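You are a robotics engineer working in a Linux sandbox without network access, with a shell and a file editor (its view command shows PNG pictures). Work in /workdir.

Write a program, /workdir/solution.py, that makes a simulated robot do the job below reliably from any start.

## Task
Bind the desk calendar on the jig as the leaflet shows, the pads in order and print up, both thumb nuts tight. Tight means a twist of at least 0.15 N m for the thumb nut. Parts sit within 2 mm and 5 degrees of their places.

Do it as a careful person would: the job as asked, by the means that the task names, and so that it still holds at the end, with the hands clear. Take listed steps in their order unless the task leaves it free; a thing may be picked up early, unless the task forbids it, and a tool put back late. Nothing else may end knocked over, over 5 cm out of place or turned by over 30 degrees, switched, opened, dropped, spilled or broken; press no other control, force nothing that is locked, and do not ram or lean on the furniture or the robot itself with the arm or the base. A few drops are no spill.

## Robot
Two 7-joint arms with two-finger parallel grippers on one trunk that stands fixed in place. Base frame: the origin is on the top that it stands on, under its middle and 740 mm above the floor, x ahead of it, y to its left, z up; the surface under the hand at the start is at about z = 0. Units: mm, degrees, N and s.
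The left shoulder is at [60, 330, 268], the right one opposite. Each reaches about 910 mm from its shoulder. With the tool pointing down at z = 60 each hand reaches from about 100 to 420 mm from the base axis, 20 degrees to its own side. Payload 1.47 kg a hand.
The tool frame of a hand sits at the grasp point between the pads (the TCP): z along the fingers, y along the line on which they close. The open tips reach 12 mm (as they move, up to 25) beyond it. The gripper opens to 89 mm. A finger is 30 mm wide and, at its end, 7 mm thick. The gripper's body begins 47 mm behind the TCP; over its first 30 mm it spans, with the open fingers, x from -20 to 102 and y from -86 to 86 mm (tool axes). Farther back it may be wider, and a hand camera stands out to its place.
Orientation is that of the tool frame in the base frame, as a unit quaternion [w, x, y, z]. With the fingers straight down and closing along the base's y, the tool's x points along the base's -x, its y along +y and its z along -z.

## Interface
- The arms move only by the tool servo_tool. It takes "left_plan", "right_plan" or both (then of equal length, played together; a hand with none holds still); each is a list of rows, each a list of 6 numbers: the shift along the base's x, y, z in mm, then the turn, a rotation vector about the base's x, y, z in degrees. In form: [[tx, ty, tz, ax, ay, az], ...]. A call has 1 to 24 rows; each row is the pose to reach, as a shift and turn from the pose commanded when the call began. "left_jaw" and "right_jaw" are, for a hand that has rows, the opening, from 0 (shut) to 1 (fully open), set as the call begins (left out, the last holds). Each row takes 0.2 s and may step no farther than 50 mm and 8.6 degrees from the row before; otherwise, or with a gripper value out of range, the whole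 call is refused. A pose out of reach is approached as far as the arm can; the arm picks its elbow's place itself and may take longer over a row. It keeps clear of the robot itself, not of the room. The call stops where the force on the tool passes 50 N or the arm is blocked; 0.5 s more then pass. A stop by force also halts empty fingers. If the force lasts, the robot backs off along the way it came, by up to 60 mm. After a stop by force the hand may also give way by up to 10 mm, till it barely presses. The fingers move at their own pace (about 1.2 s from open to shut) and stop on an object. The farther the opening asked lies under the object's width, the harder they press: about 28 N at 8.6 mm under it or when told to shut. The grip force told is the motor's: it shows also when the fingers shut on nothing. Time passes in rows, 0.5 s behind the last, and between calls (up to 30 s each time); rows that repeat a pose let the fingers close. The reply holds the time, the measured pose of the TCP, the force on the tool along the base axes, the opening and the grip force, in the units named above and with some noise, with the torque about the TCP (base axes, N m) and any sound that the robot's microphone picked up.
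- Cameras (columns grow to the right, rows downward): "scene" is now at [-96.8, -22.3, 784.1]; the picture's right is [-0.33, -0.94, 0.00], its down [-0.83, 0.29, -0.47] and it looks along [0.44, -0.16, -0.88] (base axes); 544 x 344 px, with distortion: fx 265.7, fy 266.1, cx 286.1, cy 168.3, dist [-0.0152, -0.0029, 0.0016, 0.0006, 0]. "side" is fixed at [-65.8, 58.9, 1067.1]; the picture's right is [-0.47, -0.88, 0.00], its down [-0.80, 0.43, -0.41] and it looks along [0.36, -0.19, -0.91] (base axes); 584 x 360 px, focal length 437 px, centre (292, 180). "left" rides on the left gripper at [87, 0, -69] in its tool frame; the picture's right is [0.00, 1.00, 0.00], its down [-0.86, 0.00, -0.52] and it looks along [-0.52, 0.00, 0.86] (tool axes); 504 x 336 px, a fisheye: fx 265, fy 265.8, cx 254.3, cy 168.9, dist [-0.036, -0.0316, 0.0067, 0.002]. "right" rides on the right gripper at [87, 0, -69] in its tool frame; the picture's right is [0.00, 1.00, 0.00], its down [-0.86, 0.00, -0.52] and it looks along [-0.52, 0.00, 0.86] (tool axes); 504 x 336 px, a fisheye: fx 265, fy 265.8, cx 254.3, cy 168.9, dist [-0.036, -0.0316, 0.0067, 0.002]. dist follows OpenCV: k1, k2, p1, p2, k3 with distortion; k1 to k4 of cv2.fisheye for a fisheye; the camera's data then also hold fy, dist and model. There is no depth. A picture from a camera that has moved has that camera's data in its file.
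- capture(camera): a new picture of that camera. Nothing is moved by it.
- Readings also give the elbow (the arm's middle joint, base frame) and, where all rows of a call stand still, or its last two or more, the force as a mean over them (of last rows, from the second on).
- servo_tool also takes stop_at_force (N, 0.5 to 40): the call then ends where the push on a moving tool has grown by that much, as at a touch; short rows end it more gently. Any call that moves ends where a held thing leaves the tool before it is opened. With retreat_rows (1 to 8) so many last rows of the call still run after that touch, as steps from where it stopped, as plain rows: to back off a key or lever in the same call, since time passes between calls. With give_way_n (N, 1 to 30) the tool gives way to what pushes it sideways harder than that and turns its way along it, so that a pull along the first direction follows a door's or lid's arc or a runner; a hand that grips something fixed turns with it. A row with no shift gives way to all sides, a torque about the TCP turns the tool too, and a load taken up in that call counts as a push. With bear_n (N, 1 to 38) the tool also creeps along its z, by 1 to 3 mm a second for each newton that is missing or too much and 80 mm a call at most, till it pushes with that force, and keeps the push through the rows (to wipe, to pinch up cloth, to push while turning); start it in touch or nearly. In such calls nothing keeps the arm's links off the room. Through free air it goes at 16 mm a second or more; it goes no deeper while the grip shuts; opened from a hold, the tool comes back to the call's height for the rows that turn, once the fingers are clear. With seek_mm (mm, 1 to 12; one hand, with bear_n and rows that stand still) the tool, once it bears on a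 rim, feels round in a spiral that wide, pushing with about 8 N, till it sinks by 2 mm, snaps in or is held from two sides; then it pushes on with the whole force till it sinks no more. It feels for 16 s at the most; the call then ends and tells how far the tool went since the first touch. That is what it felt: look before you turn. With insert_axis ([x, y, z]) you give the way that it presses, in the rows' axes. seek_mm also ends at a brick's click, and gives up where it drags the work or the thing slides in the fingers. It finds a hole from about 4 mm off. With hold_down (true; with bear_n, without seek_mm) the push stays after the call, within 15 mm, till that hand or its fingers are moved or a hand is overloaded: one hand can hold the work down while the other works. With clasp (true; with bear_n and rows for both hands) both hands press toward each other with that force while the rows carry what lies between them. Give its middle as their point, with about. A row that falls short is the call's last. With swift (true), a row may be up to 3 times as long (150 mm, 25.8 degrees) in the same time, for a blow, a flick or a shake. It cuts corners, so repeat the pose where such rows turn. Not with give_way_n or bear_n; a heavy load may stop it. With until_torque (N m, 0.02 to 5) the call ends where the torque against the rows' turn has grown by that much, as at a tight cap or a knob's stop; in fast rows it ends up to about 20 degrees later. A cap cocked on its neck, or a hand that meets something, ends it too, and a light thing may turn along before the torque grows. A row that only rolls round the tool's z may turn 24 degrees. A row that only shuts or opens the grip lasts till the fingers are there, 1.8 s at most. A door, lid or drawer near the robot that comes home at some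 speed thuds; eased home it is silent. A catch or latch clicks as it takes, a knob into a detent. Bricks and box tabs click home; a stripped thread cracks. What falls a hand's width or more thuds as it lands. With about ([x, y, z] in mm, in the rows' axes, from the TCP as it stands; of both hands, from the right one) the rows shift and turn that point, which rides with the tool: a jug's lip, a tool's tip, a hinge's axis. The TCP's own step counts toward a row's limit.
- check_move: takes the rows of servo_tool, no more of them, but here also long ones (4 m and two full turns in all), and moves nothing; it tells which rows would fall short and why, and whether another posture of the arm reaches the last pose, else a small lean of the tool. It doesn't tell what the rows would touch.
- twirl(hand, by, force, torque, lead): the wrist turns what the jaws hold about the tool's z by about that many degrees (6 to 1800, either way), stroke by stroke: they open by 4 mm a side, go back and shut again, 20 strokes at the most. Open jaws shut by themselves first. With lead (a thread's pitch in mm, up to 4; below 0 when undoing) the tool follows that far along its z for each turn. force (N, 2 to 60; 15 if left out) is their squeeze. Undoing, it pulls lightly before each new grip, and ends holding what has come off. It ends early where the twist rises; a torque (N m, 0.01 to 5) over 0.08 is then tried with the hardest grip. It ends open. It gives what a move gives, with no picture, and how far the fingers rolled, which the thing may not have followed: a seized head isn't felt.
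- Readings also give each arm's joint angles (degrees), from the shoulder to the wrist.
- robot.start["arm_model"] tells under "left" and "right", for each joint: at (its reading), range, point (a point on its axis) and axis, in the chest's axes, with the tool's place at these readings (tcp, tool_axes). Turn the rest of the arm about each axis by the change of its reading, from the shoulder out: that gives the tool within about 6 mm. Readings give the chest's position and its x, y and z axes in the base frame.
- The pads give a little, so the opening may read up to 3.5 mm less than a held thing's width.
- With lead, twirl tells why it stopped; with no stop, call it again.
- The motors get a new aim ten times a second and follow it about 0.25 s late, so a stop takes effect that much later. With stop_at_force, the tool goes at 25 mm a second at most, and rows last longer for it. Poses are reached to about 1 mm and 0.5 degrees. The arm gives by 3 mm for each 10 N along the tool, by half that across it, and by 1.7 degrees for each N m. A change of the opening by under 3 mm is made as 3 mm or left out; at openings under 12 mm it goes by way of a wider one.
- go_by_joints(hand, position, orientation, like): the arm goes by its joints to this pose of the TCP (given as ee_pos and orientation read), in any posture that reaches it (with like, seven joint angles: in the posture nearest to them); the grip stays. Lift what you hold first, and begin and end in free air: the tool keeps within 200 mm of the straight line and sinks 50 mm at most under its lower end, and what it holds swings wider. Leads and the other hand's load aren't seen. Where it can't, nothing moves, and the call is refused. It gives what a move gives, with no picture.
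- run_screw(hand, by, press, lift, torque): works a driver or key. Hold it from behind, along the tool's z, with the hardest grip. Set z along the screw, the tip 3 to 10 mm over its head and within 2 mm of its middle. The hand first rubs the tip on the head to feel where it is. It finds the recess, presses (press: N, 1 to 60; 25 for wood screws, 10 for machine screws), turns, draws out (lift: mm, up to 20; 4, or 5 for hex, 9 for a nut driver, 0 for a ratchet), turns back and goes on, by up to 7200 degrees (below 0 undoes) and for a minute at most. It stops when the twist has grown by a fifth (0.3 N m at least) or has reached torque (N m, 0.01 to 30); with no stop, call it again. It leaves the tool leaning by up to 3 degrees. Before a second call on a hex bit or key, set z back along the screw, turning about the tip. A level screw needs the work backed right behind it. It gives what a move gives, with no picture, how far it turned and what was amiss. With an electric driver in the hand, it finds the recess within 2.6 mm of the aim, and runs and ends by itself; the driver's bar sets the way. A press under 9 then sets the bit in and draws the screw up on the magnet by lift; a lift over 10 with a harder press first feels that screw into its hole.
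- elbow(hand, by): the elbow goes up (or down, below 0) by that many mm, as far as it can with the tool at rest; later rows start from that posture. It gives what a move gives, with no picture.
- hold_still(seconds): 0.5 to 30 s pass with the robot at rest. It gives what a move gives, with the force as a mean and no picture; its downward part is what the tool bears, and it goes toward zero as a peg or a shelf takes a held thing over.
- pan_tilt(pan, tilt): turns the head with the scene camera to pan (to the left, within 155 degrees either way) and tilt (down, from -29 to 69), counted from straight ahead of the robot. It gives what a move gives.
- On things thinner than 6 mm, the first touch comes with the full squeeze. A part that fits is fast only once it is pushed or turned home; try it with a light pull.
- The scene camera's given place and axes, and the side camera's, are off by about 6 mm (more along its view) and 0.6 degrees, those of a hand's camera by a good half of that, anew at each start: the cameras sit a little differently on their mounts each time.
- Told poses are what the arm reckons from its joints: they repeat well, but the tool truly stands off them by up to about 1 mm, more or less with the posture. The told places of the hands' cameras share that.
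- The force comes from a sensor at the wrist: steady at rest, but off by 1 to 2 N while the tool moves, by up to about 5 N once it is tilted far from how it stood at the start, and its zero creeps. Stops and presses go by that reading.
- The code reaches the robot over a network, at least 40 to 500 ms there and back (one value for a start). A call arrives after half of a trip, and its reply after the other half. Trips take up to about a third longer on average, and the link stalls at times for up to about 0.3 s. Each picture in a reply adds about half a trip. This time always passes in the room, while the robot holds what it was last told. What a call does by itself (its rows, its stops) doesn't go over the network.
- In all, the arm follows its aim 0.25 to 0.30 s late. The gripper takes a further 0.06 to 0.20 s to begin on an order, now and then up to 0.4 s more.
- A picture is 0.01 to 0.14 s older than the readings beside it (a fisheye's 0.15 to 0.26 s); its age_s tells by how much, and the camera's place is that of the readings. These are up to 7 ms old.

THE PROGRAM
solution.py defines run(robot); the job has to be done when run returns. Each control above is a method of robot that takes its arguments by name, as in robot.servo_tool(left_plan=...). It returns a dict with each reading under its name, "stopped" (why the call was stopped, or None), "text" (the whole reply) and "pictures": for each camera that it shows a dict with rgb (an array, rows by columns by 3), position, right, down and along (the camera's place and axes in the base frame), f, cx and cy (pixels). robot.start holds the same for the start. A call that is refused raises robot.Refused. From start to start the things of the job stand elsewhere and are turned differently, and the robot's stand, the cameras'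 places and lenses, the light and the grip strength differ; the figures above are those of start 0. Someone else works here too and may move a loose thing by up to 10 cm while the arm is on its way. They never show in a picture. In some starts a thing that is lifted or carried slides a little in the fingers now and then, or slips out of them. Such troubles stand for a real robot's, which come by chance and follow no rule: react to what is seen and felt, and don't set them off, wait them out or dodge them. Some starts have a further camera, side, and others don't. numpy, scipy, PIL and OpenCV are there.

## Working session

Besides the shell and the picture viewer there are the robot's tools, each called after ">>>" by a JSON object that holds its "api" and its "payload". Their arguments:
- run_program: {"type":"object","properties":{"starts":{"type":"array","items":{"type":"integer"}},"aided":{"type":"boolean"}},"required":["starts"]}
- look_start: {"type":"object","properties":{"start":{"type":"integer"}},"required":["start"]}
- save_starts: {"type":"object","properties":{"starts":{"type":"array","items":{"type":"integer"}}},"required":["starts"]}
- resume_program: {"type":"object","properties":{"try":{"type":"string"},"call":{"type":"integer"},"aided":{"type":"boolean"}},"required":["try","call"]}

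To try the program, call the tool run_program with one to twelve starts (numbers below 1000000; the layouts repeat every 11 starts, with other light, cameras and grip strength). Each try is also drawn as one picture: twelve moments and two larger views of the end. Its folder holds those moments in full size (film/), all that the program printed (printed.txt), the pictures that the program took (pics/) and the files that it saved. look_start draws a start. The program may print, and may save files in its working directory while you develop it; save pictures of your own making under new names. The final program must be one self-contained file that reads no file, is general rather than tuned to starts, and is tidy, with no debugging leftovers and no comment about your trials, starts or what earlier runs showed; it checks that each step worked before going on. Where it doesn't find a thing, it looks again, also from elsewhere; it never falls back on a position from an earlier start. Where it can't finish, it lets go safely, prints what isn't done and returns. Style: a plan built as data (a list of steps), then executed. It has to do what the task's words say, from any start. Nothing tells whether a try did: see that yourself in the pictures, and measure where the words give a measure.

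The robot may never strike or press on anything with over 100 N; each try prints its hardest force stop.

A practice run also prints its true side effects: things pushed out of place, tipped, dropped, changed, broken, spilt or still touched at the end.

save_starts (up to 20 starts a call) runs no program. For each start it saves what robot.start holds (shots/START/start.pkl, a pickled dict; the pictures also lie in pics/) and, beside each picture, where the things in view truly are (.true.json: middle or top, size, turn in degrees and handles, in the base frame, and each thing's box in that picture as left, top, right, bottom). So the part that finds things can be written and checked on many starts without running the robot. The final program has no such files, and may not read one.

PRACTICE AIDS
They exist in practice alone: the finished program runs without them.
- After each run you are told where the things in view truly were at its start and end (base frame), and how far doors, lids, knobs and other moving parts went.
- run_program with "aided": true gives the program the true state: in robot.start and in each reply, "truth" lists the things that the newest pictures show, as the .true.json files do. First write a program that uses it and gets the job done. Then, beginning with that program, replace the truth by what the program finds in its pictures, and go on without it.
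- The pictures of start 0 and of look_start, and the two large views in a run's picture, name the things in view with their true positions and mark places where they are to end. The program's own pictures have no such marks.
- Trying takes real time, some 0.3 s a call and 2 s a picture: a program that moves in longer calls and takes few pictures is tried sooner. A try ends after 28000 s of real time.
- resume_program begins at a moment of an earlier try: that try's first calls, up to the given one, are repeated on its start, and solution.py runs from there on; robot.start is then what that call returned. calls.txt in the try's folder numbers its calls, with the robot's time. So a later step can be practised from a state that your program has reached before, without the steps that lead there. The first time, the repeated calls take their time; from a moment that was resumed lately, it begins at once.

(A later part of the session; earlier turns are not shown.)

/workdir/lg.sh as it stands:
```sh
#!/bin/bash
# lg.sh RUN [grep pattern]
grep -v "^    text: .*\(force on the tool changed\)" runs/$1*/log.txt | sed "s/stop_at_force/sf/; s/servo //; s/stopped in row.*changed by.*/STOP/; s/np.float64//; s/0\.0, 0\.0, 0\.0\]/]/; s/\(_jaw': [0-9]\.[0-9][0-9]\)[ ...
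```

```bash
cd /workdir && ./lg.sh 040_start137 "." 260 | grep -A12 "^174 " | cut -c1-260; ls runs/040_start137 runs/040_start137/film; sed -n 186,190p runs/040_start137/calls.txt | cut -c1-400; cat t40.py | head -30
```

```text
174 472s l (10, [0.0, 0.0, 106.3, ])  -> (174.6 -175.2 149.9 | -0.1 0.2 0.1) F [0.0, -0.2, -0.4] M [0.03, 0.02, -0.02] o 0.0 
!!! TROUBLE the right arm has no free way
175 475s go_by l   -> (384.9 273.4 229.4 | -0.0 0.2 169.9) F [-0.1, -0.1, -0.4] M [0.03, 0.0, 0.0] o 0.0 
176 hold_still {'seconds': 0.5} view 9
177 480s go_by r   -> (474.2 -465.9 150.6 | -8.5 3.7 -176.8) F [-0.5, 0.5, 0.3] M [-0.09, -0.08, 0.0] o 88.8 
178 482s go_by r   -> (293.9 -563.1 230.2 | 0.1 0.3 135.1) F [-0.3, 0.6, 0.2] M [-0.09, -0.05, 0.01] o 88.8 
179 hold_still {'seconds': 0.5} view 9
180 486s go_by l   -> (322.6 -95.5 308.9 | 0.6 -0.9 170.9) F [0.4, 0.1, -0.5] M [-0.01, 0.07, -0.01] o 0.0 
181 488s go_by l   -> (287.8 -253.8 149.8 | -0.3 -0.1 -180.0) F [0.4, 0.0, -0.1] M [0.0, 0.07, -0.01] o 0.0 
182 hold_still {'seconds': 0.5} view 9
183 492s l (4, [0.0, 0.0, 0.0, ]) {'left_jaw': 0.0} -> (287.1 -254.7 150.5 | -0.1 0.0 180.0) F [0.2, 0.2, -0.4] M [-0.03, 0.03, -0.02] o 0.0 
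184 497s l (20, [-0.8, -0.1, -92.1, -0.1, -0.0, 0.1]) {'sf': 4.0} -> (286.2 -254.5 57.4 | -0.1 0.0 180.0) F [0.2, 0.0, -0.3] M [0.01, 0.04, -0.02] o 0.0 
185 500s l (12, [-51.9, -0.4, 1.0, -0.1, -0.0, 0.1]) {'sf': 4.0} -> (233.8 -255.0 58.9 | 0.3 -0.1 180.0) F [0.1, -0.1, -0.4] M [0.02, 0.03, -0.01] o 0.0 
runs/040_start137:
calls.txt
film
film.png
log.txt
pics
printed.txt
solution.py
states.pkl
views.pkl

runs/040_start137/film:
00_0s.png
01_39s.png
02_76s.png
03_132s.png
04_193s.png
05_268s.png
06_405s.png
07_561s.png
08_768s.png
09_897s.png
10_1049s.png
11_1203s.png
186 501.6 s servo_tool
187 505.3 s servo_tool
188 506.4 s servo_tool
189 507.4 s servo_tool
190 508.7 s servo_tool
from vw import *
import core
def desk_at(run,k,start):
    S=pickle.load(open(glob.glob(f'runs/{run}*/states.pkl')[0],'rb'))[k][1]; D=pickle.load(open(glob.glob(f'runs/{run}*/views.pkl')[0],'rb'))
    class R: pass
    R.start=pickle.load(open(f'shots/{start%11}/start.pkl','rb')); d=Desk(R)
    d.jig,d.leaflet,d.racks=S['jig'],S['leaflet'],S['racks']; d.parts=[Part(**p) for p in S['parts']]
    w=[w for w in D['views'] if w['call']<=S['calls']][-1]
    for h,(m,j,i,g),q in zip(d.hands,S['hands'],w['postures']): h.mount,h.jig=m,j; h.reading[h.side+'_joint angles']=q
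    return d
if __name__=='__main__':
  for k in (4,6):
    d=desk_at('031',k,124); p=d.loose('header bar')[0]; G=grips_of(p,False); low=d.low_boxes(p); print(len(G),p.pose.round(2),[(q.name,q.pose[:3,3].round()) for q in d.loose(*BRASS)])
    seats=spare_seats(d,p); print((d.jig@seats[0])[:3,3])
    for s,g in G[:4]:
        t=p.pose@g
        for h in d.hands:
            idle=d.parks(d.other(h))[0]
            print(s,t[:3,3].round(),h.side,round(d.reach(h,[above(t),shift(z=3)@t],33,low,idle,-9)[0],2),round(best_seat(d,h,p,g,seats,idle,-9)[0],2),slant_of(p.name,g))
```

View /workdir/runs/040_start137/film.png

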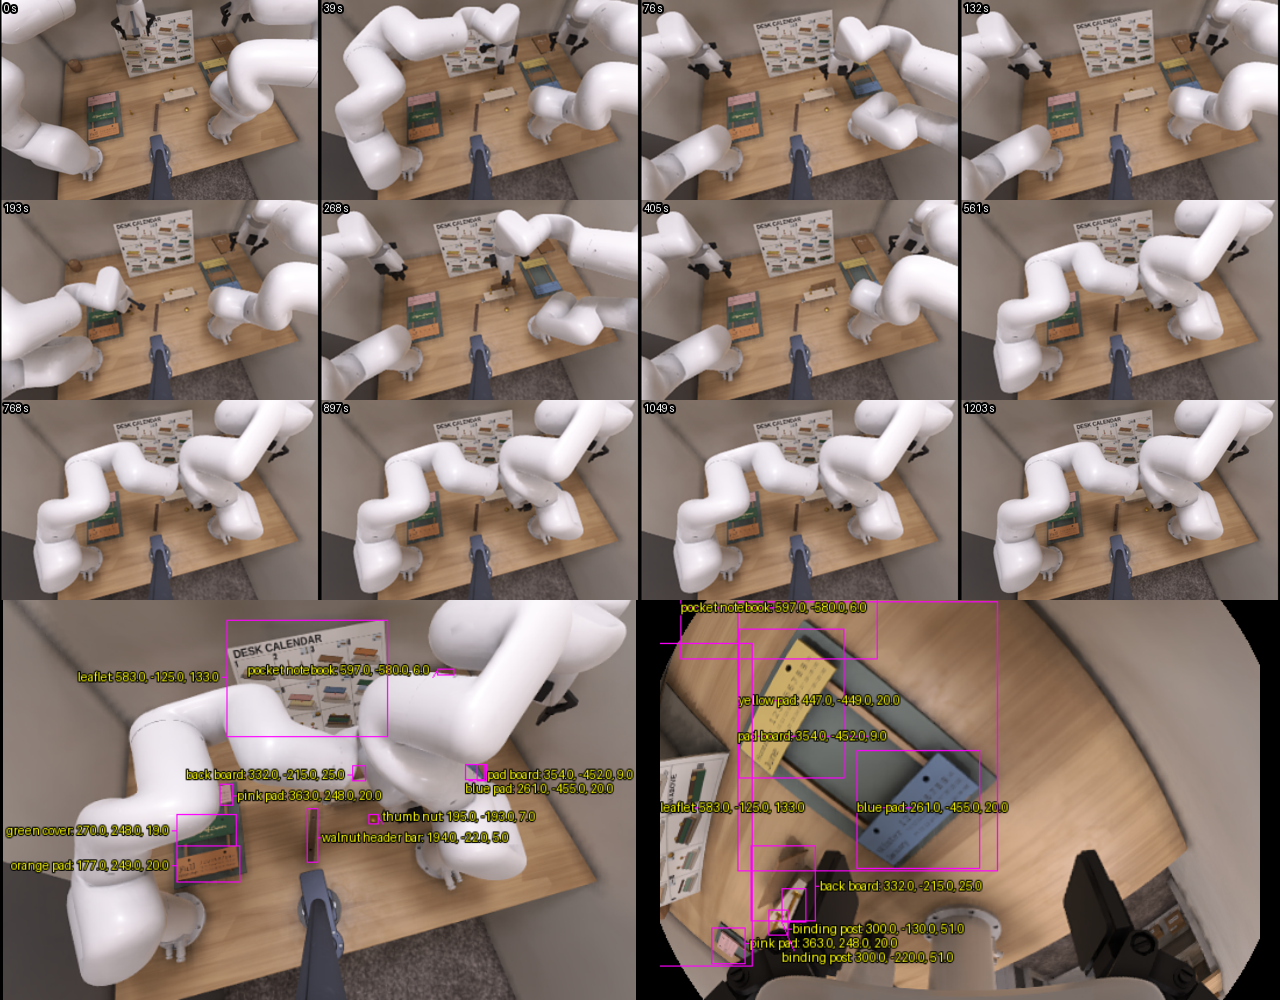

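```bash
cd /workdir; wc -l src/*.py; cat src/1_base.py src/2_arm.py
```

```text
   165 src/1_base.py
   175 src/2_arm.py
   133 src/3_view.py
   511 src/4_find.py
   206 src/5_hand.py
   193 src/6_space.py
   237 src/7a_grips.py
   292 src/7b_look.py
   293 src/8_job.py
    17 src/9_run.py
  2222 total
"""Binds the desk calendar on the jig, as its leaflet shows.

Both hand cameras are calibrated on the jig, the desk is searched for the parts, and the
steps of PLAN are then carried out one by one. Units are mm, degrees, N and N m. A pose is a
4 x 4 matrix; a part's own frame lies in the middle of its underside.
"""
import copy
import itertools
import re
from dataclasses import dataclass

import cv2
import numpy as np
from scipy.optimize import least_squares
from scipy.spatial.transform import Rotation

# The leaflet's steps: the part, and for posts and nuts the pocket of the jig that it goes to.
PLAN = [
    ("binding post", 0),
    ("binding post", 1),
    ("back board", None),
    ("orange pad", None),
    ("yellow pad", None),
    ("pink pad", None),
    ("blue pad", None),
    ("green cover", None),
    ("header bar", None),
    ("thumb nut", 0),
    ("thumb nut", 1),
]


@dataclass(frozen=True)
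class Sheet:
    """A flat part with two holes. Its y runs along it, its x toward the holes."""
    size: tuple
    hole_x: float


CARD, PAD = Sheet((56, 150, 3), 18), Sheet((56, 150, 6), 18)
SHEETS = {"back board": CARD, "orange pad": PAD, "yellow pad": PAD, "pink pad": PAD, "blue pad": PAD,
          "green cover": CARD, "header bar": Sheet((18, 150, 9), 0)}
PRINTED = {"orange pad", "yellow pad", "pink pad", "blue pad", "green cover"}
# The brass parts, with the tilts at which each can rest on a level top.
BRASS = {"binding post": (0, 96), "thumb nut": (0, 90, 180)}
# For brass that rests at each tilt, the grips that let it be turned toward upright: how far along
# the part the fingertips lie, how high, and how the tool leans.
RIGHTING = {
    90: [(-15.5, 1.5, -10), (-16.5, 5.0, 0), (-15.0, 0.5, -20)],
    96: [(-21.5, -0.5, -25), (-21.5, -0.5, -20), (-21.0, -0.5, -30)],
    180: [(0.5, 0.0, -14), (0.5, 0.0, -20)],
}
# Colours as the logarithms of red over green, of blue over green and of green, less the wood's.
COLOURS = {
    "back board": (0.05, -0.03, -0.2),
    "orange pad": (0.17, -0.145, -0.15),
    "yellow pad": (-0.085, -0.2, 0.17),
    "pink pad": (0.02, 0.255, 0.05),
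    "blue pad": (-0.37, 0.475, -0.1),
    "green cover": (-0.535, 0.01, -0.35),
    "header bar": (0.095, 0.035, -0.7),
    "jig": (-0.1, 0.15, 0.2),
    "leaflet": (-0.22, 0.25, 0.35),
}
HOLE_Y, HOLE_RADIUS = 45.0, 3.6
JIG_SIZE = (52.0, 170.0, 30.0)
POCKET_X, POCKET_SIDE, POCKET_DEPTH = 14.0, 15.0, 4.0
POST_LENGTH, POST_RADIUS, POST_HEAD, POST_HEAD_HEIGHT = 50.0, 3.0, 14.0, 3.0
NUT_RADIUS, NUT_HEIGHT, COLLAR_RADIUS, COLLAR_HEIGHT = 11.4, 14.0, 7.0, 5.0
RAIL_HEIGHT, DESK_BEGINS = 17.0, 40.0
LEAFLET_WIDTH, LEAFLET_HEIGHT, LEAFLET_LEAN = 420.0, 306.0, 30.0
FULL_OPENING, FINGER_WIDTH = 89.0, 30.0
TCP_IN_CAMERA, CAMERA_IN_TOOL = (0.0, 38.2, 104.4), (87.0, 0.0, -69.0)
TIGHT, TIGHTENING_TORQUE, THREAD_PITCH = 0.15, 0.25, 1.0
TRAVEL_HEIGHT, DRAG = 150.0, 55.0
LEAST_EASE = 0.1
SQUARE, MOST_LEAN, OVERTURN = 5.0, 62.0, 112.0
TRIES, LOOKS, RUMMAGE_AFTER = 14, 80, (7, 18, 40, 60)
POCKET_YS = (HOLE_Y, -HOLE_Y)
POST_TOP = JIG_SIZE[2] - POCKET_DEPTH + POST_LENGTH
EDGE = 0.05
WOOD = (0.25, -0.29)
COLOUR_SPREAD = (0.09, 0.11, 0.5)
SHADE_TINT = (0.115, -0.115, 0.0)


class Trouble(Exception):
    """Something that was tried did not work; it may be tried again."""


class Refusal(Trouble):
    """The robot would not carry out a call."""


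class Defeat(Exception):
    """There is nothing left to try."""


# ---------------------------------------------------------------- poses

def shift(x=0.0, y=0.0, z=0.0):
    pose = np.eye(4)
    pose[:3, 3] = x, y, z
    return pose


def turn(x=0.0, y=0.0, z=0.0):
    """The turn by a rotation vector."""
    pose = np.eye(4)
    pose[:3, :3] = cv2.Rodrigues(np.radians([x, y, z], dtype=float))[0]
    return pose


def level(x, y, z, yaw=0.0):
    return shift(x, y, z) @ turn(z=yaw)


def at_height(pose, z):
    return shift(z=z - pose[2, 3]) @ pose


def inverse(pose):
    return np.linalg.inv(pose)


def carry(pose, points):
    return np.asarray(points, float) @ pose[:3, :3].T + pose[:3, 3]


def difference(start, goal):
    """The shift and the rotation vector, along the base axes, that lead from start to goal."""
    rotation = Rotation.from_matrix(goal[:3, :3] @ start[:3, :3].T)
    return np.r_[goal[:3, 3] - start[:3, 3], rotation.as_rotvec(degrees=True)]


def nudged(pose, step):
    """The pose after a step as difference gives it."""
    moved = turn(*step[3:]) @ pose
    moved[:3, 3] = pose[:3, 3] + step[:3]
    return moved


def yaw_of(pose):
    return np.degrees(np.arctan2(-pose[0, 1], pose[1, 1]))


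def tilt_of(pose):
    return np.degrees(np.arccos(np.clip(pose[2, 2], -1, 1)))


def wrapped(angle, period=360.0):
    return (angle + period / 2) % period - period / 2


def apart(a, b):
    """How far apart two poses are, seen from above."""
    return float(np.hypot(*(a[:2, 3] - b[:2, 3])))


def unit(vectors):
    return vectors / (np.linalg.norm(vectors, axis=-1, keepdims=True) + 1e-9)


DOWN = turn(y=180)


# ---------------------------------------------------------------- the robot's shape

# Balls round the upright arm: link, then forward, outward and up from the shoulder, and radius.
ARM_BALLS = np.array([
    (0, 0, 0, -250, 60), (0, 0, 0, -195, 50), (0, 0, 0, -140, 50),
    (1, 0, 0, -70, 50), (1, 0, -10, 0, 52),
    (2, 0, -72, 0, 50), (2, 0, -62, 60, 46), (2, 0, -35, 120, 46), (2, 0, 0, 175, 48),
    (3, 0, 0, 235, 48), (3, 45, 0, 290, 50), (3, 52, 45, 293, 48),
    (4, 52, 78, 293, 46), (4, 15, 90, 330, 32), (4, -25, 76, 368, 46), (4, -25, 38, 368, 46),
    (4, -25, 0, 368, 48), (4, -25, 0, 420, 46), (4, -25, 0, 470, 46),
    (5, -25, 8, 505, 42), (5, -25, 52, 545, 30), (5, -25, 76, 590, 26), (5, -25, 58, 635, 44),
    (6, -25, 0, 635, 46), (6, -101, 0, 600, 43), (6, -101, 0, 645, 43), (6, -101, 0, 700, 43),
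], float)
# Balls round the gripper's body and its camera, in the tool frame.
PALM_BALLS = np.array([
    (0, 0, -140, 40), (0, 18, -110, 36), (0, -18, -110, 36), (0, 0, -67, 20), (0, 25, -67, 20),
    (0, -25, -67, 20), (-34, 0, -98, 26), (85, 0, -68, 24), (66, 0, -100, 16), (48, 0, -125, 16),
], float)
# Balls round one finger: across it, outward from its pad, back from its tip, and radius.
FINGER_BALLS = np.array(
    [(x, r, back, r) for x in (-12, -4, 4, 12) for back, r in ((3, 3.5), (10, 4), (18, 4.5), (26, 5))]
    + [(x, out, back, r) for x in (-8, 8) for out, back, r in ((9, 36, 9), (13, 47, 11), (28, 61, 14))],
    float)
# Balls round the mast between the arms, and round the neck and the head that it bears.
MAST_BALLS = np.array([(30, 0, 10, 42)] + [(0, 0, z, 42) for z in range(0, 330, 40)], float)
HEAD_BALLS = np.array([(-60, 0, z, 60) for z in range(360, 900, 70)], float)


def tip_depth(opening):
    """How far the fingertips reach beyond the TCP; they close along an arc."""
    return float(np.sqrt(55.5 ** 2 - ((opening - 17) / 2) ** 2) - 30.4)


def gripper_balls(opening):
    x, out, back, radius = FINGER_BALLS.T
    fingers = [np.c_[x, side * (opening / 2 + out), tip_depth(opening) - back, radius] for side in (1, -1)]
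    return np.vstack([PALM_BALLS] + fingers)


class Arm:
    """One arm's kinematics, from the model that the robot tells."""

    def __init__(self, side, start):
        model = start["arm_model"][side]
        self.outward = 1.0 if side == "left" else -1.0
        self.limits = np.array(model["range"], float)
        self.points = np.array(model["point"], float) + start["chest position"]
        self.axes = unit(np.array(model["axis"], float))
        self.tool = shift(*np.add(model["tcp"], start["chest position"]))
        self.tool[:3, :3] = Rotation.from_matrix(np.array(model["tool_axes"]).T).as_matrix()
        upright = self.links(-np.array(model["at"], float))[0]
        self.points, self.axes = self.joint_lines(upright)
        self.tool = upright[7] @ self.tool
        self.shoulder = self.points[0]

    def links(self, postures):
        """For each posture, how the base and the seven links have moved from upright."""
        angles = np.radians(np.atleast_2d(postures))[:, :, None, None]
        cross = np.cross(np.eye(3), self.axes[:, None])
        joints = np.tile(np.eye(4), (len(angles), 7, 1, 1))
        joints[..., :3, :3] += np.sin(angles) * cross + (1 - np.cos(angles)) * (cross @ cross)
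        joints[..., :3, 3] = self.points - np.einsum("njab,jb->nja", joints[..., :3, :3], self.points)
        links = np.tile(np.eye(4), (len(angles), 8, 1, 1))
        for j in range(7):
            links[:, j + 1] = links[:, j] @ joints[:, j]
        return links

    def joint_lines(self, links):
        rotations = links[:7, :3, :3]
        points = np.einsum("jab,jb->ja", rotations, self.points) + links[:7, :3, 3]
        return points, np.einsum("jab,jb->ja", rotations, self.axes)

    def tool_at(self, posture):
        return self.links(posture)[0, 7] @ self.tool

    def solve(self, goal, swivel=0.0):
        """The elbow-up posture that reaches goal with the third joint at swivel, or None."""
        reach = goal[:3, 3] - self.shoulder
        bearing = -self.outward * np.degrees(np.arctan2(reach[1], reach[0]))
        bend = np.interp(np.hypot(*reach[:2]), (200, 450, 650, 750), (175, 130, 75, 45))
        lean = 0.6 * (145 - bend)
        posture = np.array([bearing - swivel, lean * np.cos(np.radians(swivel)), swivel, bend, 0,
                            180 - lean - bend, 0])
        seen = self.tool_at(posture)
        roll = np.degrees(np.arctan2(goal[:3, 0] @ seen[:3, 1], goal[:3, 0] @ seen[:3, 0]))
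        posture[6] = -self.outward * roll
        posture = self.follow(posture, goal, (0, 1, 3, 4, 5, 6))
        if posture is not None:
            posture[6] = wrapped(posture[6])
        return posture

    def follow(self, posture, goal, joints=range(7)):
        """Where the least motion of these joints takes the arm to reach goal, or None."""
        posture, joints = np.array(posture, float), list(joints)
        for _ in range(30):
            links = self.links(posture)[0]
            tool = links[7] @ self.tool
            error = difference(tool, goal)
            if np.abs(error).max() < 0.02:
                return posture
            points, axes = self.joint_lines(links)
            jacobian = np.c_[np.cross(axes, tool[:3, 3] - points) / 300, axes].T[:, joints]
            error[:3] = np.degrees(error[:3] / 300)
            step = jacobian.T @ np.linalg.solve(jacobian @ jacobian.T + 1e-4 * np.eye(6), error)
            posture[joints] += step * min(1.0, 20 / np.abs(step).max())
        return None

    def through(self, posture, poses):
        """The postures that rows through these poses lead to, or None if one is out of reach."""
        postures = []
        for pose in poses:
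            posture = self.follow(posture, pose)
            if posture is None:
                return None
            postures.append(posture)
        return postures

    def comfort(self, posture):
        """Degrees left to the nearest joint limit, to a straight elbow or to a straight wrist."""
        room = np.minimum(posture - self.limits[:, 0], self.limits[:, 1] - posture)
        room[3] = min(3 * room[3], posture[3] - 35)
        room[5] = min(room[5], posture[5] - 5)
        room[6] -= 8
        return float(room.min())

    def balls(self, postures, opening, load=None):
        """Centres (posture, ball, xyz) and radii: the arm's, then the gripper's, then its load's."""
        links = self.links(postures)
        own = links[:, ARM_BALLS[:, 0].astype(int)]
        upright = self.shoulder + ARM_BALLS[:, 1:4] * (1, self.outward, 1)
        arm = np.einsum("nkab,kb->nka", own[..., :3, :3], upright) + own[..., :3, 3]
        rest = gripper_balls(opening) if load is None else np.vstack([gripper_balls(opening), load])
        tools = links[:, 7] @ self.tool
        hand = np.einsum("nab,kb->nka", tools[:, :3, :3], rest[:, :3]) + tools[:, None, :3, 3]
        return np.concatenate([arm, hand], axis=1), np.r_[ARM_BALLS[:, 4], rest[:, 3]]


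def box(pose, x, y, z):
    """A box that spans these ranges in the frame of pose."""
    spans = np.array([x, y, z], float)
    return inverse(pose @ shift(*spans.mean(axis=1))), (spans[:, 1] - spans[:, 0]) / 2


def top_of(thing):
    into, half = thing
    return inverse(into)[2, 3] + np.abs(into[:3, 2]) @ half


def gap_to_boxes(centres, radii, boxes):
    into, half = (np.array(column)[:, None] for column in zip(*boxes))
    outside = np.abs(centres @ into[..., :3, :3].swapaxes(-1, -2) + into[..., None, :3, 3]) - half[:, None]
    distance = np.linalg.norm(np.maximum(outside, 0), axis=-1) + np.minimum(outside.max(axis=-1), 0)
    return (distance - radii).min()


def gap_between(centres, radii, other_centres, other_radii):
    distance = np.linalg.norm(centres[..., :, None, :] - other_centres[..., None, :, :], axis=-1)
    return (distance - radii[:, None] - other_radii).min()


def room_boxes(jig):
    """The walls and the shelves round the desk that the jig is bolted to."""
    wide, high = (-2000, 2000), (-100, 2000)
    return [
        box(jig, wide, (645, 900), high),
        box(jig, wide, (-800, -505), high),
        box(jig, (405, 700), wide, high),
        box(jig, (235, 700), wide, (530, 2000)),
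        box(jig @ shift(235, 0, 530) @ turn(y=35), (0, 400), wide, (0, 100)),
    ]


def leaflet_box(leaflet):
    return box(leaflet @ turn(y=LEAFLET_LEAN), (0, 130), (-LEAFLET_WIDTH / 2, LEAFLET_WIDTH / 2), (0, LEAFLET_HEIGHT))
```

```bash
cd /workdir; cat src/5_hand.py src/6_space.py
```

```text
# ---------------------------------------------------------------- the hands

class Hand:
    """One arm with its gripper and its camera."""

    def __init__(self, robot, side, reading):
        self.robot, self.side, self.reading = robot, side, reading
        self.arm = Arm(side, reading)
        self.mount = np.zeros(6)
        self.jig = None     # where the jig stands as this hand reckons
        self.part = None    # what it holds
        self.grip = None    # the tool's pose in the frame of that part
        self.sure = False   # whether a picture has borne that grip out

    def read(self, name):
        return np.array(self.reading[f"{self.side}_{name}"], float)

    @property
    def pose(self):
        pose = shift(*self.read("ee_pos"))
        pose[:3, :3] = Rotation.from_quat(np.roll(self.read("orientation"), -1)).as_matrix()
        return pose

    @property
    def posture(self):
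        return self.read("joint angles")

    @property
    def opening(self):
        return float(self.read("opening"))

    def call(self, control, **arguments):
        """Calls one of the robot's controls, and tells why it was stopped, or None."""
        try:
            reply = getattr(self.robot, control)(**arguments)
        except self.robot.Refused as refusal:
            raise Refusal(f"the robot refused {control}: {refusal}") from None
        self.reading.update(reply)
        if self.slipped:
            raise Trouble(f"the {self.part.name} slipped out of the fingers")
        return reply.get("stopped")

    @property
    def slipped(self):
        """Whether the fingers have closed past the part that they held."""
        return self.part is not None and self.opening < width_in(self.part.name, self.grip) - 4.5

    def photograph(self):
        """A new picture. Its place is reckoned from the TCP, so that what it shows and what the
        fingers do share one frame."""
        self.call("capture", camera=self.side)
        picture = self.reading["pictures"][self.side]
        axes = np.array([picture["right"], picture["down"], picture["along"]]).T
        return dict(picture, position=self.read("ee_pos") - axes @ TCP_IN_CAMERA)

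    def play(self, rows, opening=None, **stops):
        if opening is not None:
            stops[f"{self.side}_jaw"] = float(np.clip(opening / FULL_OPENING, 0, 1))
        return self.call("servo_tool", **{f"{self.side}_plan": np.round(rows, 3).tolist()}, **stops)

    def slide(self, goal, row=30.0, opening=None, **stops):
        """Goes straight toward goal in rows of this length, and tells what stopped it, or None."""
        while True:
            step = difference(self.pose, goal)
            count = int(max(np.linalg.norm(step[:3]) / row, np.linalg.norm(step[3:]) / 7)) + 1
            shares = np.arange(1, min(count, 23) + 1) / count
            stopped = self.play(np.outer(np.r_[shares, shares[-1]], step), opening, **stops)
            if stopped or count <= 23:
                return stopped
            if np.abs(difference(self.pose, goal)).sum() > np.abs(step).sum() - 2:
                return "the arm gets no farther"

    def move(self, goal, row=30.0, opening=None, **stops):
        """Goes straight to goal, through what should be free air; back again if goal is out of reach."""
        start = self.pose
        for _ in range(2):
            stopped = self.slide(goal, row, opening, **stops)
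            if stopped:
                raise Trouble(f"the {self.side} hand did not get through ({stopped})")
            if np.abs(difference(self.pose, goal)).max() < 4:
                return
        self.slide(start, row)
        raise Trouble(f"the {self.side} hand did not get through (out of reach)")

    def trace(self, poses):
        """Goes through these poses, which lie a row apart, in what should be free air."""
        for first in range(0, len(poses), 22):
            rows = [difference(self.pose, pose) for pose in poses[first:first + 22]]
            stopped = self.play(rows + rows[-1:])
            if stopped or np.abs(difference(self.pose, poses[first:first + 22][-1])).max() > 4:
                raise Trouble(f"the {self.side} hand did not get through ({stopped or 'out of reach'})")

    def settle(self, goal, row=10.0):
        """Goes to a goal nearby as exactly as the joints, which stick a little, allow."""
        for _ in range(3):
            self.move(goal, row)
            error = difference(self.pose, goal)
            if np.hypot(*error[:2]) < 0.5 and np.abs(error[2:]).max() < 1:
                return

    def lower(self, depth, row=1.5, force=3.0):
        """Goes down by depth or till something is touched, and tells whether that happened."""
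        return self.slide(shift(z=-depth) @ self.pose, row, stop_at_force=force) is not None

    def ease_down(self, goal, enough, force):
        """Lowers the tool toward goal till it is under the height enough, and tells whether it got
        there. Where it is held up, it eases off and tries beside: the way that it was pushed, and
        in a widening spiral."""
        centre, deepest, tries = goal, np.inf, 0
        self.settle(at_height(goal, self.pose[2, 3]))
        aim, free = goal, self.read("force")
        while tries < 16:
            self.slide(aim, 2.0, stop_at_force=force)
            if self.pose[2, 3] < enough:
                return True
            if self.pose[2, 3] < deepest - 2.5:
                centre, deepest, tries = aim, self.pose[2, 3], 0
            tries += 1
            push = self.read("force") - free
            centre = shift(*np.clip(0.4 * push[:2], -0.8, 0.8)) @ centre if push[2] > 2.5 else centre
            bearing, radius = 2.4 * tries, 0.5 * np.sqrt(tries)
            aim = nudged(centre, radius * np.array([np.cos(bearing), np.sin(bearing), 0, 0, 0, 0.4 * np.sin(tries)]))
            self.slide(shift(z=2 + 0.7 * max(push[2] - 1, 0)) @ self.pose)
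            for _ in range(2):
                self.slide(at_height(aim, self.pose[2, 3]))
        return False

    def rise(self, height, row=25.0):
        """Goes straight up till the TCP is at least this high."""
        if self.pose[2, 3] < height - 5:
            self.move(at_height(self.pose, height), row)

    def draw(self, way):
        """Goes along this shift while it presses lightly on what is under the fingertips."""
        self.play([(*way * row / 12, 0, 0, 0) for row in range(1, 13)], bear_n=4)

    def jaws(self, opening):
        self.play(np.zeros((4 + int(abs(opening - self.opening) / 12), 6)), opening)

    def twirl(self):
        """Gives the nut between the fingers two turns, and returns the twist that stopped them, if any."""
        stopped = self.call("twirl", hand=self.side, by=720, force=25, torque=TIGHTENING_TORQUE,
                            lead=THREAD_PITCH) or ""
        told = re.search(r"([0-9.]+) N m", stopped)
        return float(told[1]) if told else TIGHTENING_TORQUE * ("torque asked" in stopped)

    def go(self, posture):
        """Goes to this posture by the joints. Where the robot finds no way to it, the arm goes so
        till it is some degrees short of it, and the tool goes straight on from there."""
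        way = posture - self.posture
        for short in (0, 20, 40):
            stop = posture - way * min(1.0, short / np.abs(way).max())
            pose = self.arm.tool_at(stop)
            orientation = np.roll(Rotation.from_matrix(pose[:3, :3]).as_quat(), 1)
            try:
                stopped = self.call("go_by_joints", hand=self.side, position=pose[:3, 3].tolist(),
                                    orientation=orientation.tolist(), like=np.round(stop, 2).tolist())
            except Refusal:
                continue
            if stopped:
                raise Trouble(f"the {self.side} arm was stopped on its way ({stopped})")
            if short:
                self.move(self.arm.tool_at(posture))
            return
        raise Trouble(f"the robot finds no way for its {self.side} arm")

    def load(self):
        """Balls round the held part, in the tool frame."""
        if self.part is None:
            return None
        centres = carry(inverse(self.grip), points_in(self.part.name, 22))
        return np.c_[centres, np.full(len(centres), 5.0)]


@dataclass(eq=False)
class Part:
    name: str
    pose: np.ndarray
    grain: float = 0.0      # of the picture that told this pose
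    step: tuple = None      # the step of the plan that has bound it, if any
    print_down: bool = False

    def update(self, seen):
        """Takes the sighting's pose; of poses that look alike, the one nearest to its own."""
        poses = [seen.pose]
        if on_edge(seen):
            poses += [seen.pose @ shift(z=SHEETS[self.name].size[2]) @ turn(y=180)]
        if self.name == "header bar":
            poses += [pose @ turn(z=180) for pose in poses]
        elif self.name in BRASS and abs(seen.pose[2, 2]) > 0.5:
            poses = [seen.pose @ turn(z=spin) for spin in range(0, 360, 90 if self.name == "binding post" else 1)]
        self.pose = max(poses, key=lambda pose: np.sum(pose[:3, :3] * self.pose[:3, :3]))
        self.grain = seen.grain

    def boxes(self):
        bodies = SHAPES[self.name][0]
        return [box(self.pose, *zip(body.min(axis=0) * (1, 1, 0), body.max(axis=0))) for body in bodies]


def rack_boxes(card):
    """The piece of pad board, with its two rails, that a card lies on."""
    foot = level(card[0, 3], card[1, 3], 0, yaw_of(card))
    rails = [box(foot, (-47, 47), (y - 6, y + 6), (0, RAIL_HEIGHT)) for y in (-50, 50)]
    return rails + [box(foot, (-47, 47), (-93, 93), (0, 7))]


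# ---------------------------------------------------------------- moving about the desk

class Desk:
    """The robot at its desk: what stands where, and how the arms get about in it."""

    def __init__(self, robot):
        self.robot = robot
        reading = dict(robot.start)
        self.hands = [Hand(robot, side, reading) for side in ("left", "right")]
        self.jig = None
        self.leaflet = None
        self.parts = []
        self.racks = {}     # for a sheet's name, boxes round the rack that it was found on
        self.lifted = set()  # the names of the parts that have been picked up
        self.parking = {}

    def other(self, hand):
        return self.hands[hand is self.hands[0]]

    def loose(self, *names):
        held = [hand.part for hand in self.hands]
        return [part for part in self.parts if part.name in names and not part.step and part not in held]

    def in_the_way(self):
        """The loose parts that lie on the jig or lean on it, sheets first."""
        return [part for part in self.loose(*SHEETS) + self.loose(*BRASS)
                if apart(part.pose, self.jig) < 100 and (part.pose[2, 3] > 20 or propped(part.name, part.pose))]

    def bound_brass(self):
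        return [(part.name, part.pose) for part in self.parts if part.step and part.name in BRASS]

    def missing(self):
        """The names of the parts that are not on record as often as the plan needs them."""
        needed, known = [name for name, _ in PLAN], [part.name for part in self.parts]
        return [name for name in dict.fromkeys(needed) if known.count(name) < needed.count(name)]

    def stack(self):
        """The height of what is bound so far."""
        return JIG_SIZE[2] + sum(SHEETS[part.name].size[2] for part in self.parts if part.step and part.name in SHEETS)

    def fixtures(self):
        """Boxes round the jig, its foot and the racks."""
        return [box(self.jig, (-26, 26), (-85, 85), (0, 30)), box(self.jig, (-10, 10), (-101, 101), (0, 7)),
                *itertools.chain(*self.racks.values())]

    def low_boxes(self, skip=None):
        """Boxes round the desk itself and all that is on it but the part skip."""
        return [box(np.eye(4), (-2000, 2000), (-2000, 2000), (-99, -9)), *self.fixtures(),
                *(part_box for part in self.parts if part is not skip for part_box in part.boxes())]

    def ease(self, hand, postures, opening, low, idle=None, load=None):
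        """How freely the arm holds these postures: 1 with room to spare, under 0 when it does not.
        idle is the other arm's posture, if not its present one."""
        other = self.other(hand)
        centres, radii = hand.arm.balls(postures, opening, load)
        beyond, sizes = other.arm.balls(other.posture if idle is None else idle, FULL_OPENING)
        robot = np.vstack([np.c_[beyond[0], sizes], MAST_BALLS, HEAD_BALLS])
        link = np.r_[ARM_BALLS[:, 0], np.full(len(radii) - len(ARM_BALLS), 7)]
        shoulder, arm, wrist, tool, forearm = (
            (centres[:, links], radii[links])
            for links in (link <= 2, link >= 2, link >= 5, link == 7, (link == 5) | (link == 6)))
        return min(
            1.0,
            gap_to_boxes(*arm, room_boxes(self.jig)) / 40,
            gap_to_boxes(*arm, [leaflet_box(self.leaflet)]) / 25,
            gap_between(*arm, robot[:, :3], robot[:, 3]) / 35,
            gap_between(*wrist, *shoulder) / 35,
            gap_to_boxes(*forearm, low) / 30,
            ((centres[..., 2] - radii)[:, (link >= 3) & (radii > 15)].min() - 10) / 7,
            gap_to_boxes(*tool, low) / 7,
            min(hand.arm.comfort(posture) for posture in np.atleast_2d(postures)) / 20)

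    def reach(self, hand, poses, opening, low, idle=None, beat=0.0):
        """The ease and the first posture of the best way through these poses, if it beats beat."""
        best = (beat, None)
        gripper = gripper_balls(opening)
        centres = np.array([carry(pose, gripper[:, :3]) for pose in poses])
        most = min(1.0, gap_to_boxes(centres, gripper[:, 3], [*low, leaflet_box(self.leaflet)]) / 7)
        for swivel in (0, -20, 20, -40, 40, -60):
            strain = abs(swivel) / 400
            first = hand.arm.solve(poses[0], swivel) if most - strain > best[0] else None
            if first is None and swivel == 0:
                break
            postures = None if first is None else hand.arm.through(first, poses)
            if postures is not None:
                ease = self.ease(hand, postures, opening, low, idle) - strain
                best = (ease, first) if ease > best[0] else best
        return best

    def way_ease(self, hand, start, goal):
        """The ease of the way from one posture to another, as go_by_joints takes it."""
        postures = np.linspace(start, goal, int(np.abs(goal - start).max() / 5) + 3)
        track = (hand.arm.links(postures)[:, 7] @ hand.arm.tool)[:, :3, 3]
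        stray = np.linalg.norm(track - np.linspace(track[0], track[-1], len(track)), axis=1).max()
        if stray > 170 or track[:, 2].min() < max(min(track[0, 2], track[-1, 2]), TRAVEL_HEIGHT) - 30:
            return -1.0
        return self.ease(hand, postures[1:], hand.opening, self.low_boxes(hand.part), load=hand.load())

    def route(self, hand, start, goal):
        """The postures that lead from start to goal: by way of another one where the direct way is tight."""
        here, there = (self.way_ease(hand, end, end) for end in (start, goal))
        least, ease, route = min(here, LEAST_EASE), self.way_ease(hand, start, goal), [goal]
        chance = np.random.default_rng(0)
        for wanted in np.linspace(max(least, 0.8 * min(here, there)), least, 1000 if there >= least else 0):
            if ease >= wanted:
                return route
            shares = chance.uniform(0.25, 0.75) + chance.uniform(-0.3, 0.3, 7) * (0.3, 1, 0.3, 1, 1, 1, 1)
            via = start + shares * (goal - start) + chance.normal(size=7) * (12, 12, 8, 25, 0, 0, 20)
            via[4:6] = 0, 180 - via[3] - via[1] * np.cos(np.radians(via[2]))
            first = self.way_ease(hand, start, via)
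            both = min(first, self.way_ease(hand, via, goal)) if first > ease else -1
            if both > ease:
                ease, route = both, [via, goal]
        raise Trouble(f"the {hand.side} arm has no free way")

    def travel(self, hand, goal):
        """Takes the arm to this posture, high over all that is on the desk."""
        hand.rise(TRAVEL_HEIGHT)
        if np.abs(goal - hand.posture).max() > 2:
            for posture in self.route(hand, hand.posture, goal):
                hand.go(posture)
            hand.call("hold_still", seconds=0.5)

    def low_track(self, hand, goal):
        """Tool poses, a row apart, that take the hand's load toward this posture just clear of
        what is on the desk: what slips out then does not fall far."""
        start = hand.arm.follow(hand.posture, above(hand.pose))
        if start is None:
            raise Trouble(f"the {hand.side} arm cannot lift its load")
        track, route = [hand.pose], self.route(hand, start, goal)
        for begin, end in zip([start, *route], route):
            for tool in hand.arm.links(np.linspace(begin, end, 300))[:, 7] @ hand.arm.tool:
                step = difference(track[-1], tool)
                if np.hypot(*step[:2]) > 22 or np.linalg.norm(step[3:]) > 6:
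                    track.append(tool)
        track.append(hand.arm.tool_at(goal))
        balls = np.vstack([gripper_balls(hand.opening), hand.load()])
        things = self.low_boxes(hand.part) + [box(np.eye(4), (-2000, 2000), (-2000, 2000), (-99, RAIL_HEIGHT))]
        heights = [next((z for z in np.arange(40, TRAVEL_HEIGHT, 5) if gap_to_boxes(
            carry(at_height(tool, z), balls[:, :3])[None], balls[:, 3], things) > 10), TRAVEL_HEIGHT) for tool in track]
        rows = np.arange(len(track))
        ramps = np.array(heights) - 15 * np.maximum(np.abs(rows - rows[:, None]) - 1, 0)
        return [at_height(tool, z) for tool, z in zip(track, ramps.max(axis=1))]

    def haul(self, hand, goal, ahead):
        """Carries the hand's load to under this posture, by the low way if that leaves the arm
        fit for the poses ahead, else by the high one."""
        track, low = self.low_track(hand, goal), self.low_boxes(hand.part)
        planned, postures = hand.arm.through(goal, ahead), hand.arm.through(hand.posture, track + ahead)
        wanted = min(0.4, 0.7 * self.ease(hand, [hand.posture, *planned], hand.opening, low))
        if postures is not None and self.ease(hand, postures, hand.opening, low) > max(wanted, LEAST_EASE) and (
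                gap_to_boxes(*hand.arm.balls(postures, hand.opening, hand.load()), [leaflet_box(self.leaflet)]) > 5):
            hand.move(track[0], 15.0)
            hand.trace(track[1:])
        else:
            self.travel(hand, goal)

    def parks(self, hand):
        """Postures in which the arm may wait on its own side: two plain ones, and two with the
        shoulder turned out of the other arm's way."""
        if hand in self.parking:
            return self.parking[hand]
        found, room = [], [*room_boxes(self.jig), leaflet_box(self.leaflet)]
        for swivels in ((0, 25), (-135,)):
            roomy = []
            for bearing in (45, 30, 10, -10):
                foot = level(*hand.arm.shoulder[:2], 0, hand.arm.outward * bearing)
                postures = (hand.arm.solve(foot @ level(330, 0, 230, 180) @ DOWN, swivel) for swivel in swivels)
                roomy += [posture for posture in postures if posture is not None and gap_to_boxes(
                    *hand.arm.balls(posture, FULL_OPENING), room) > 28][:1]
            found += roomy[:1] + roomy[1:][-1:]
        self.parking[hand] = found or [hand.posture]
        return self.parking[hand]

    def park(self, hand, posture=None):
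        posture = self.parks(hand)[0] if posture is None else posture
        if np.abs(hand.posture - posture).max() > 15:
            self.travel(hand, posture)

    def make_room(self, hand, idle=None):
        """Parks the other arm; this one steps aside first if it is in the way of that."""
        try:
            self.park(self.other(hand), idle)
        except Trouble:
            self.park(hand)
            self.park(self.other(hand), idle)


def above(tool):
    """This tool pose, raised to the height for travel."""
    return at_height(tool, TRAVEL_HEIGHT)
```

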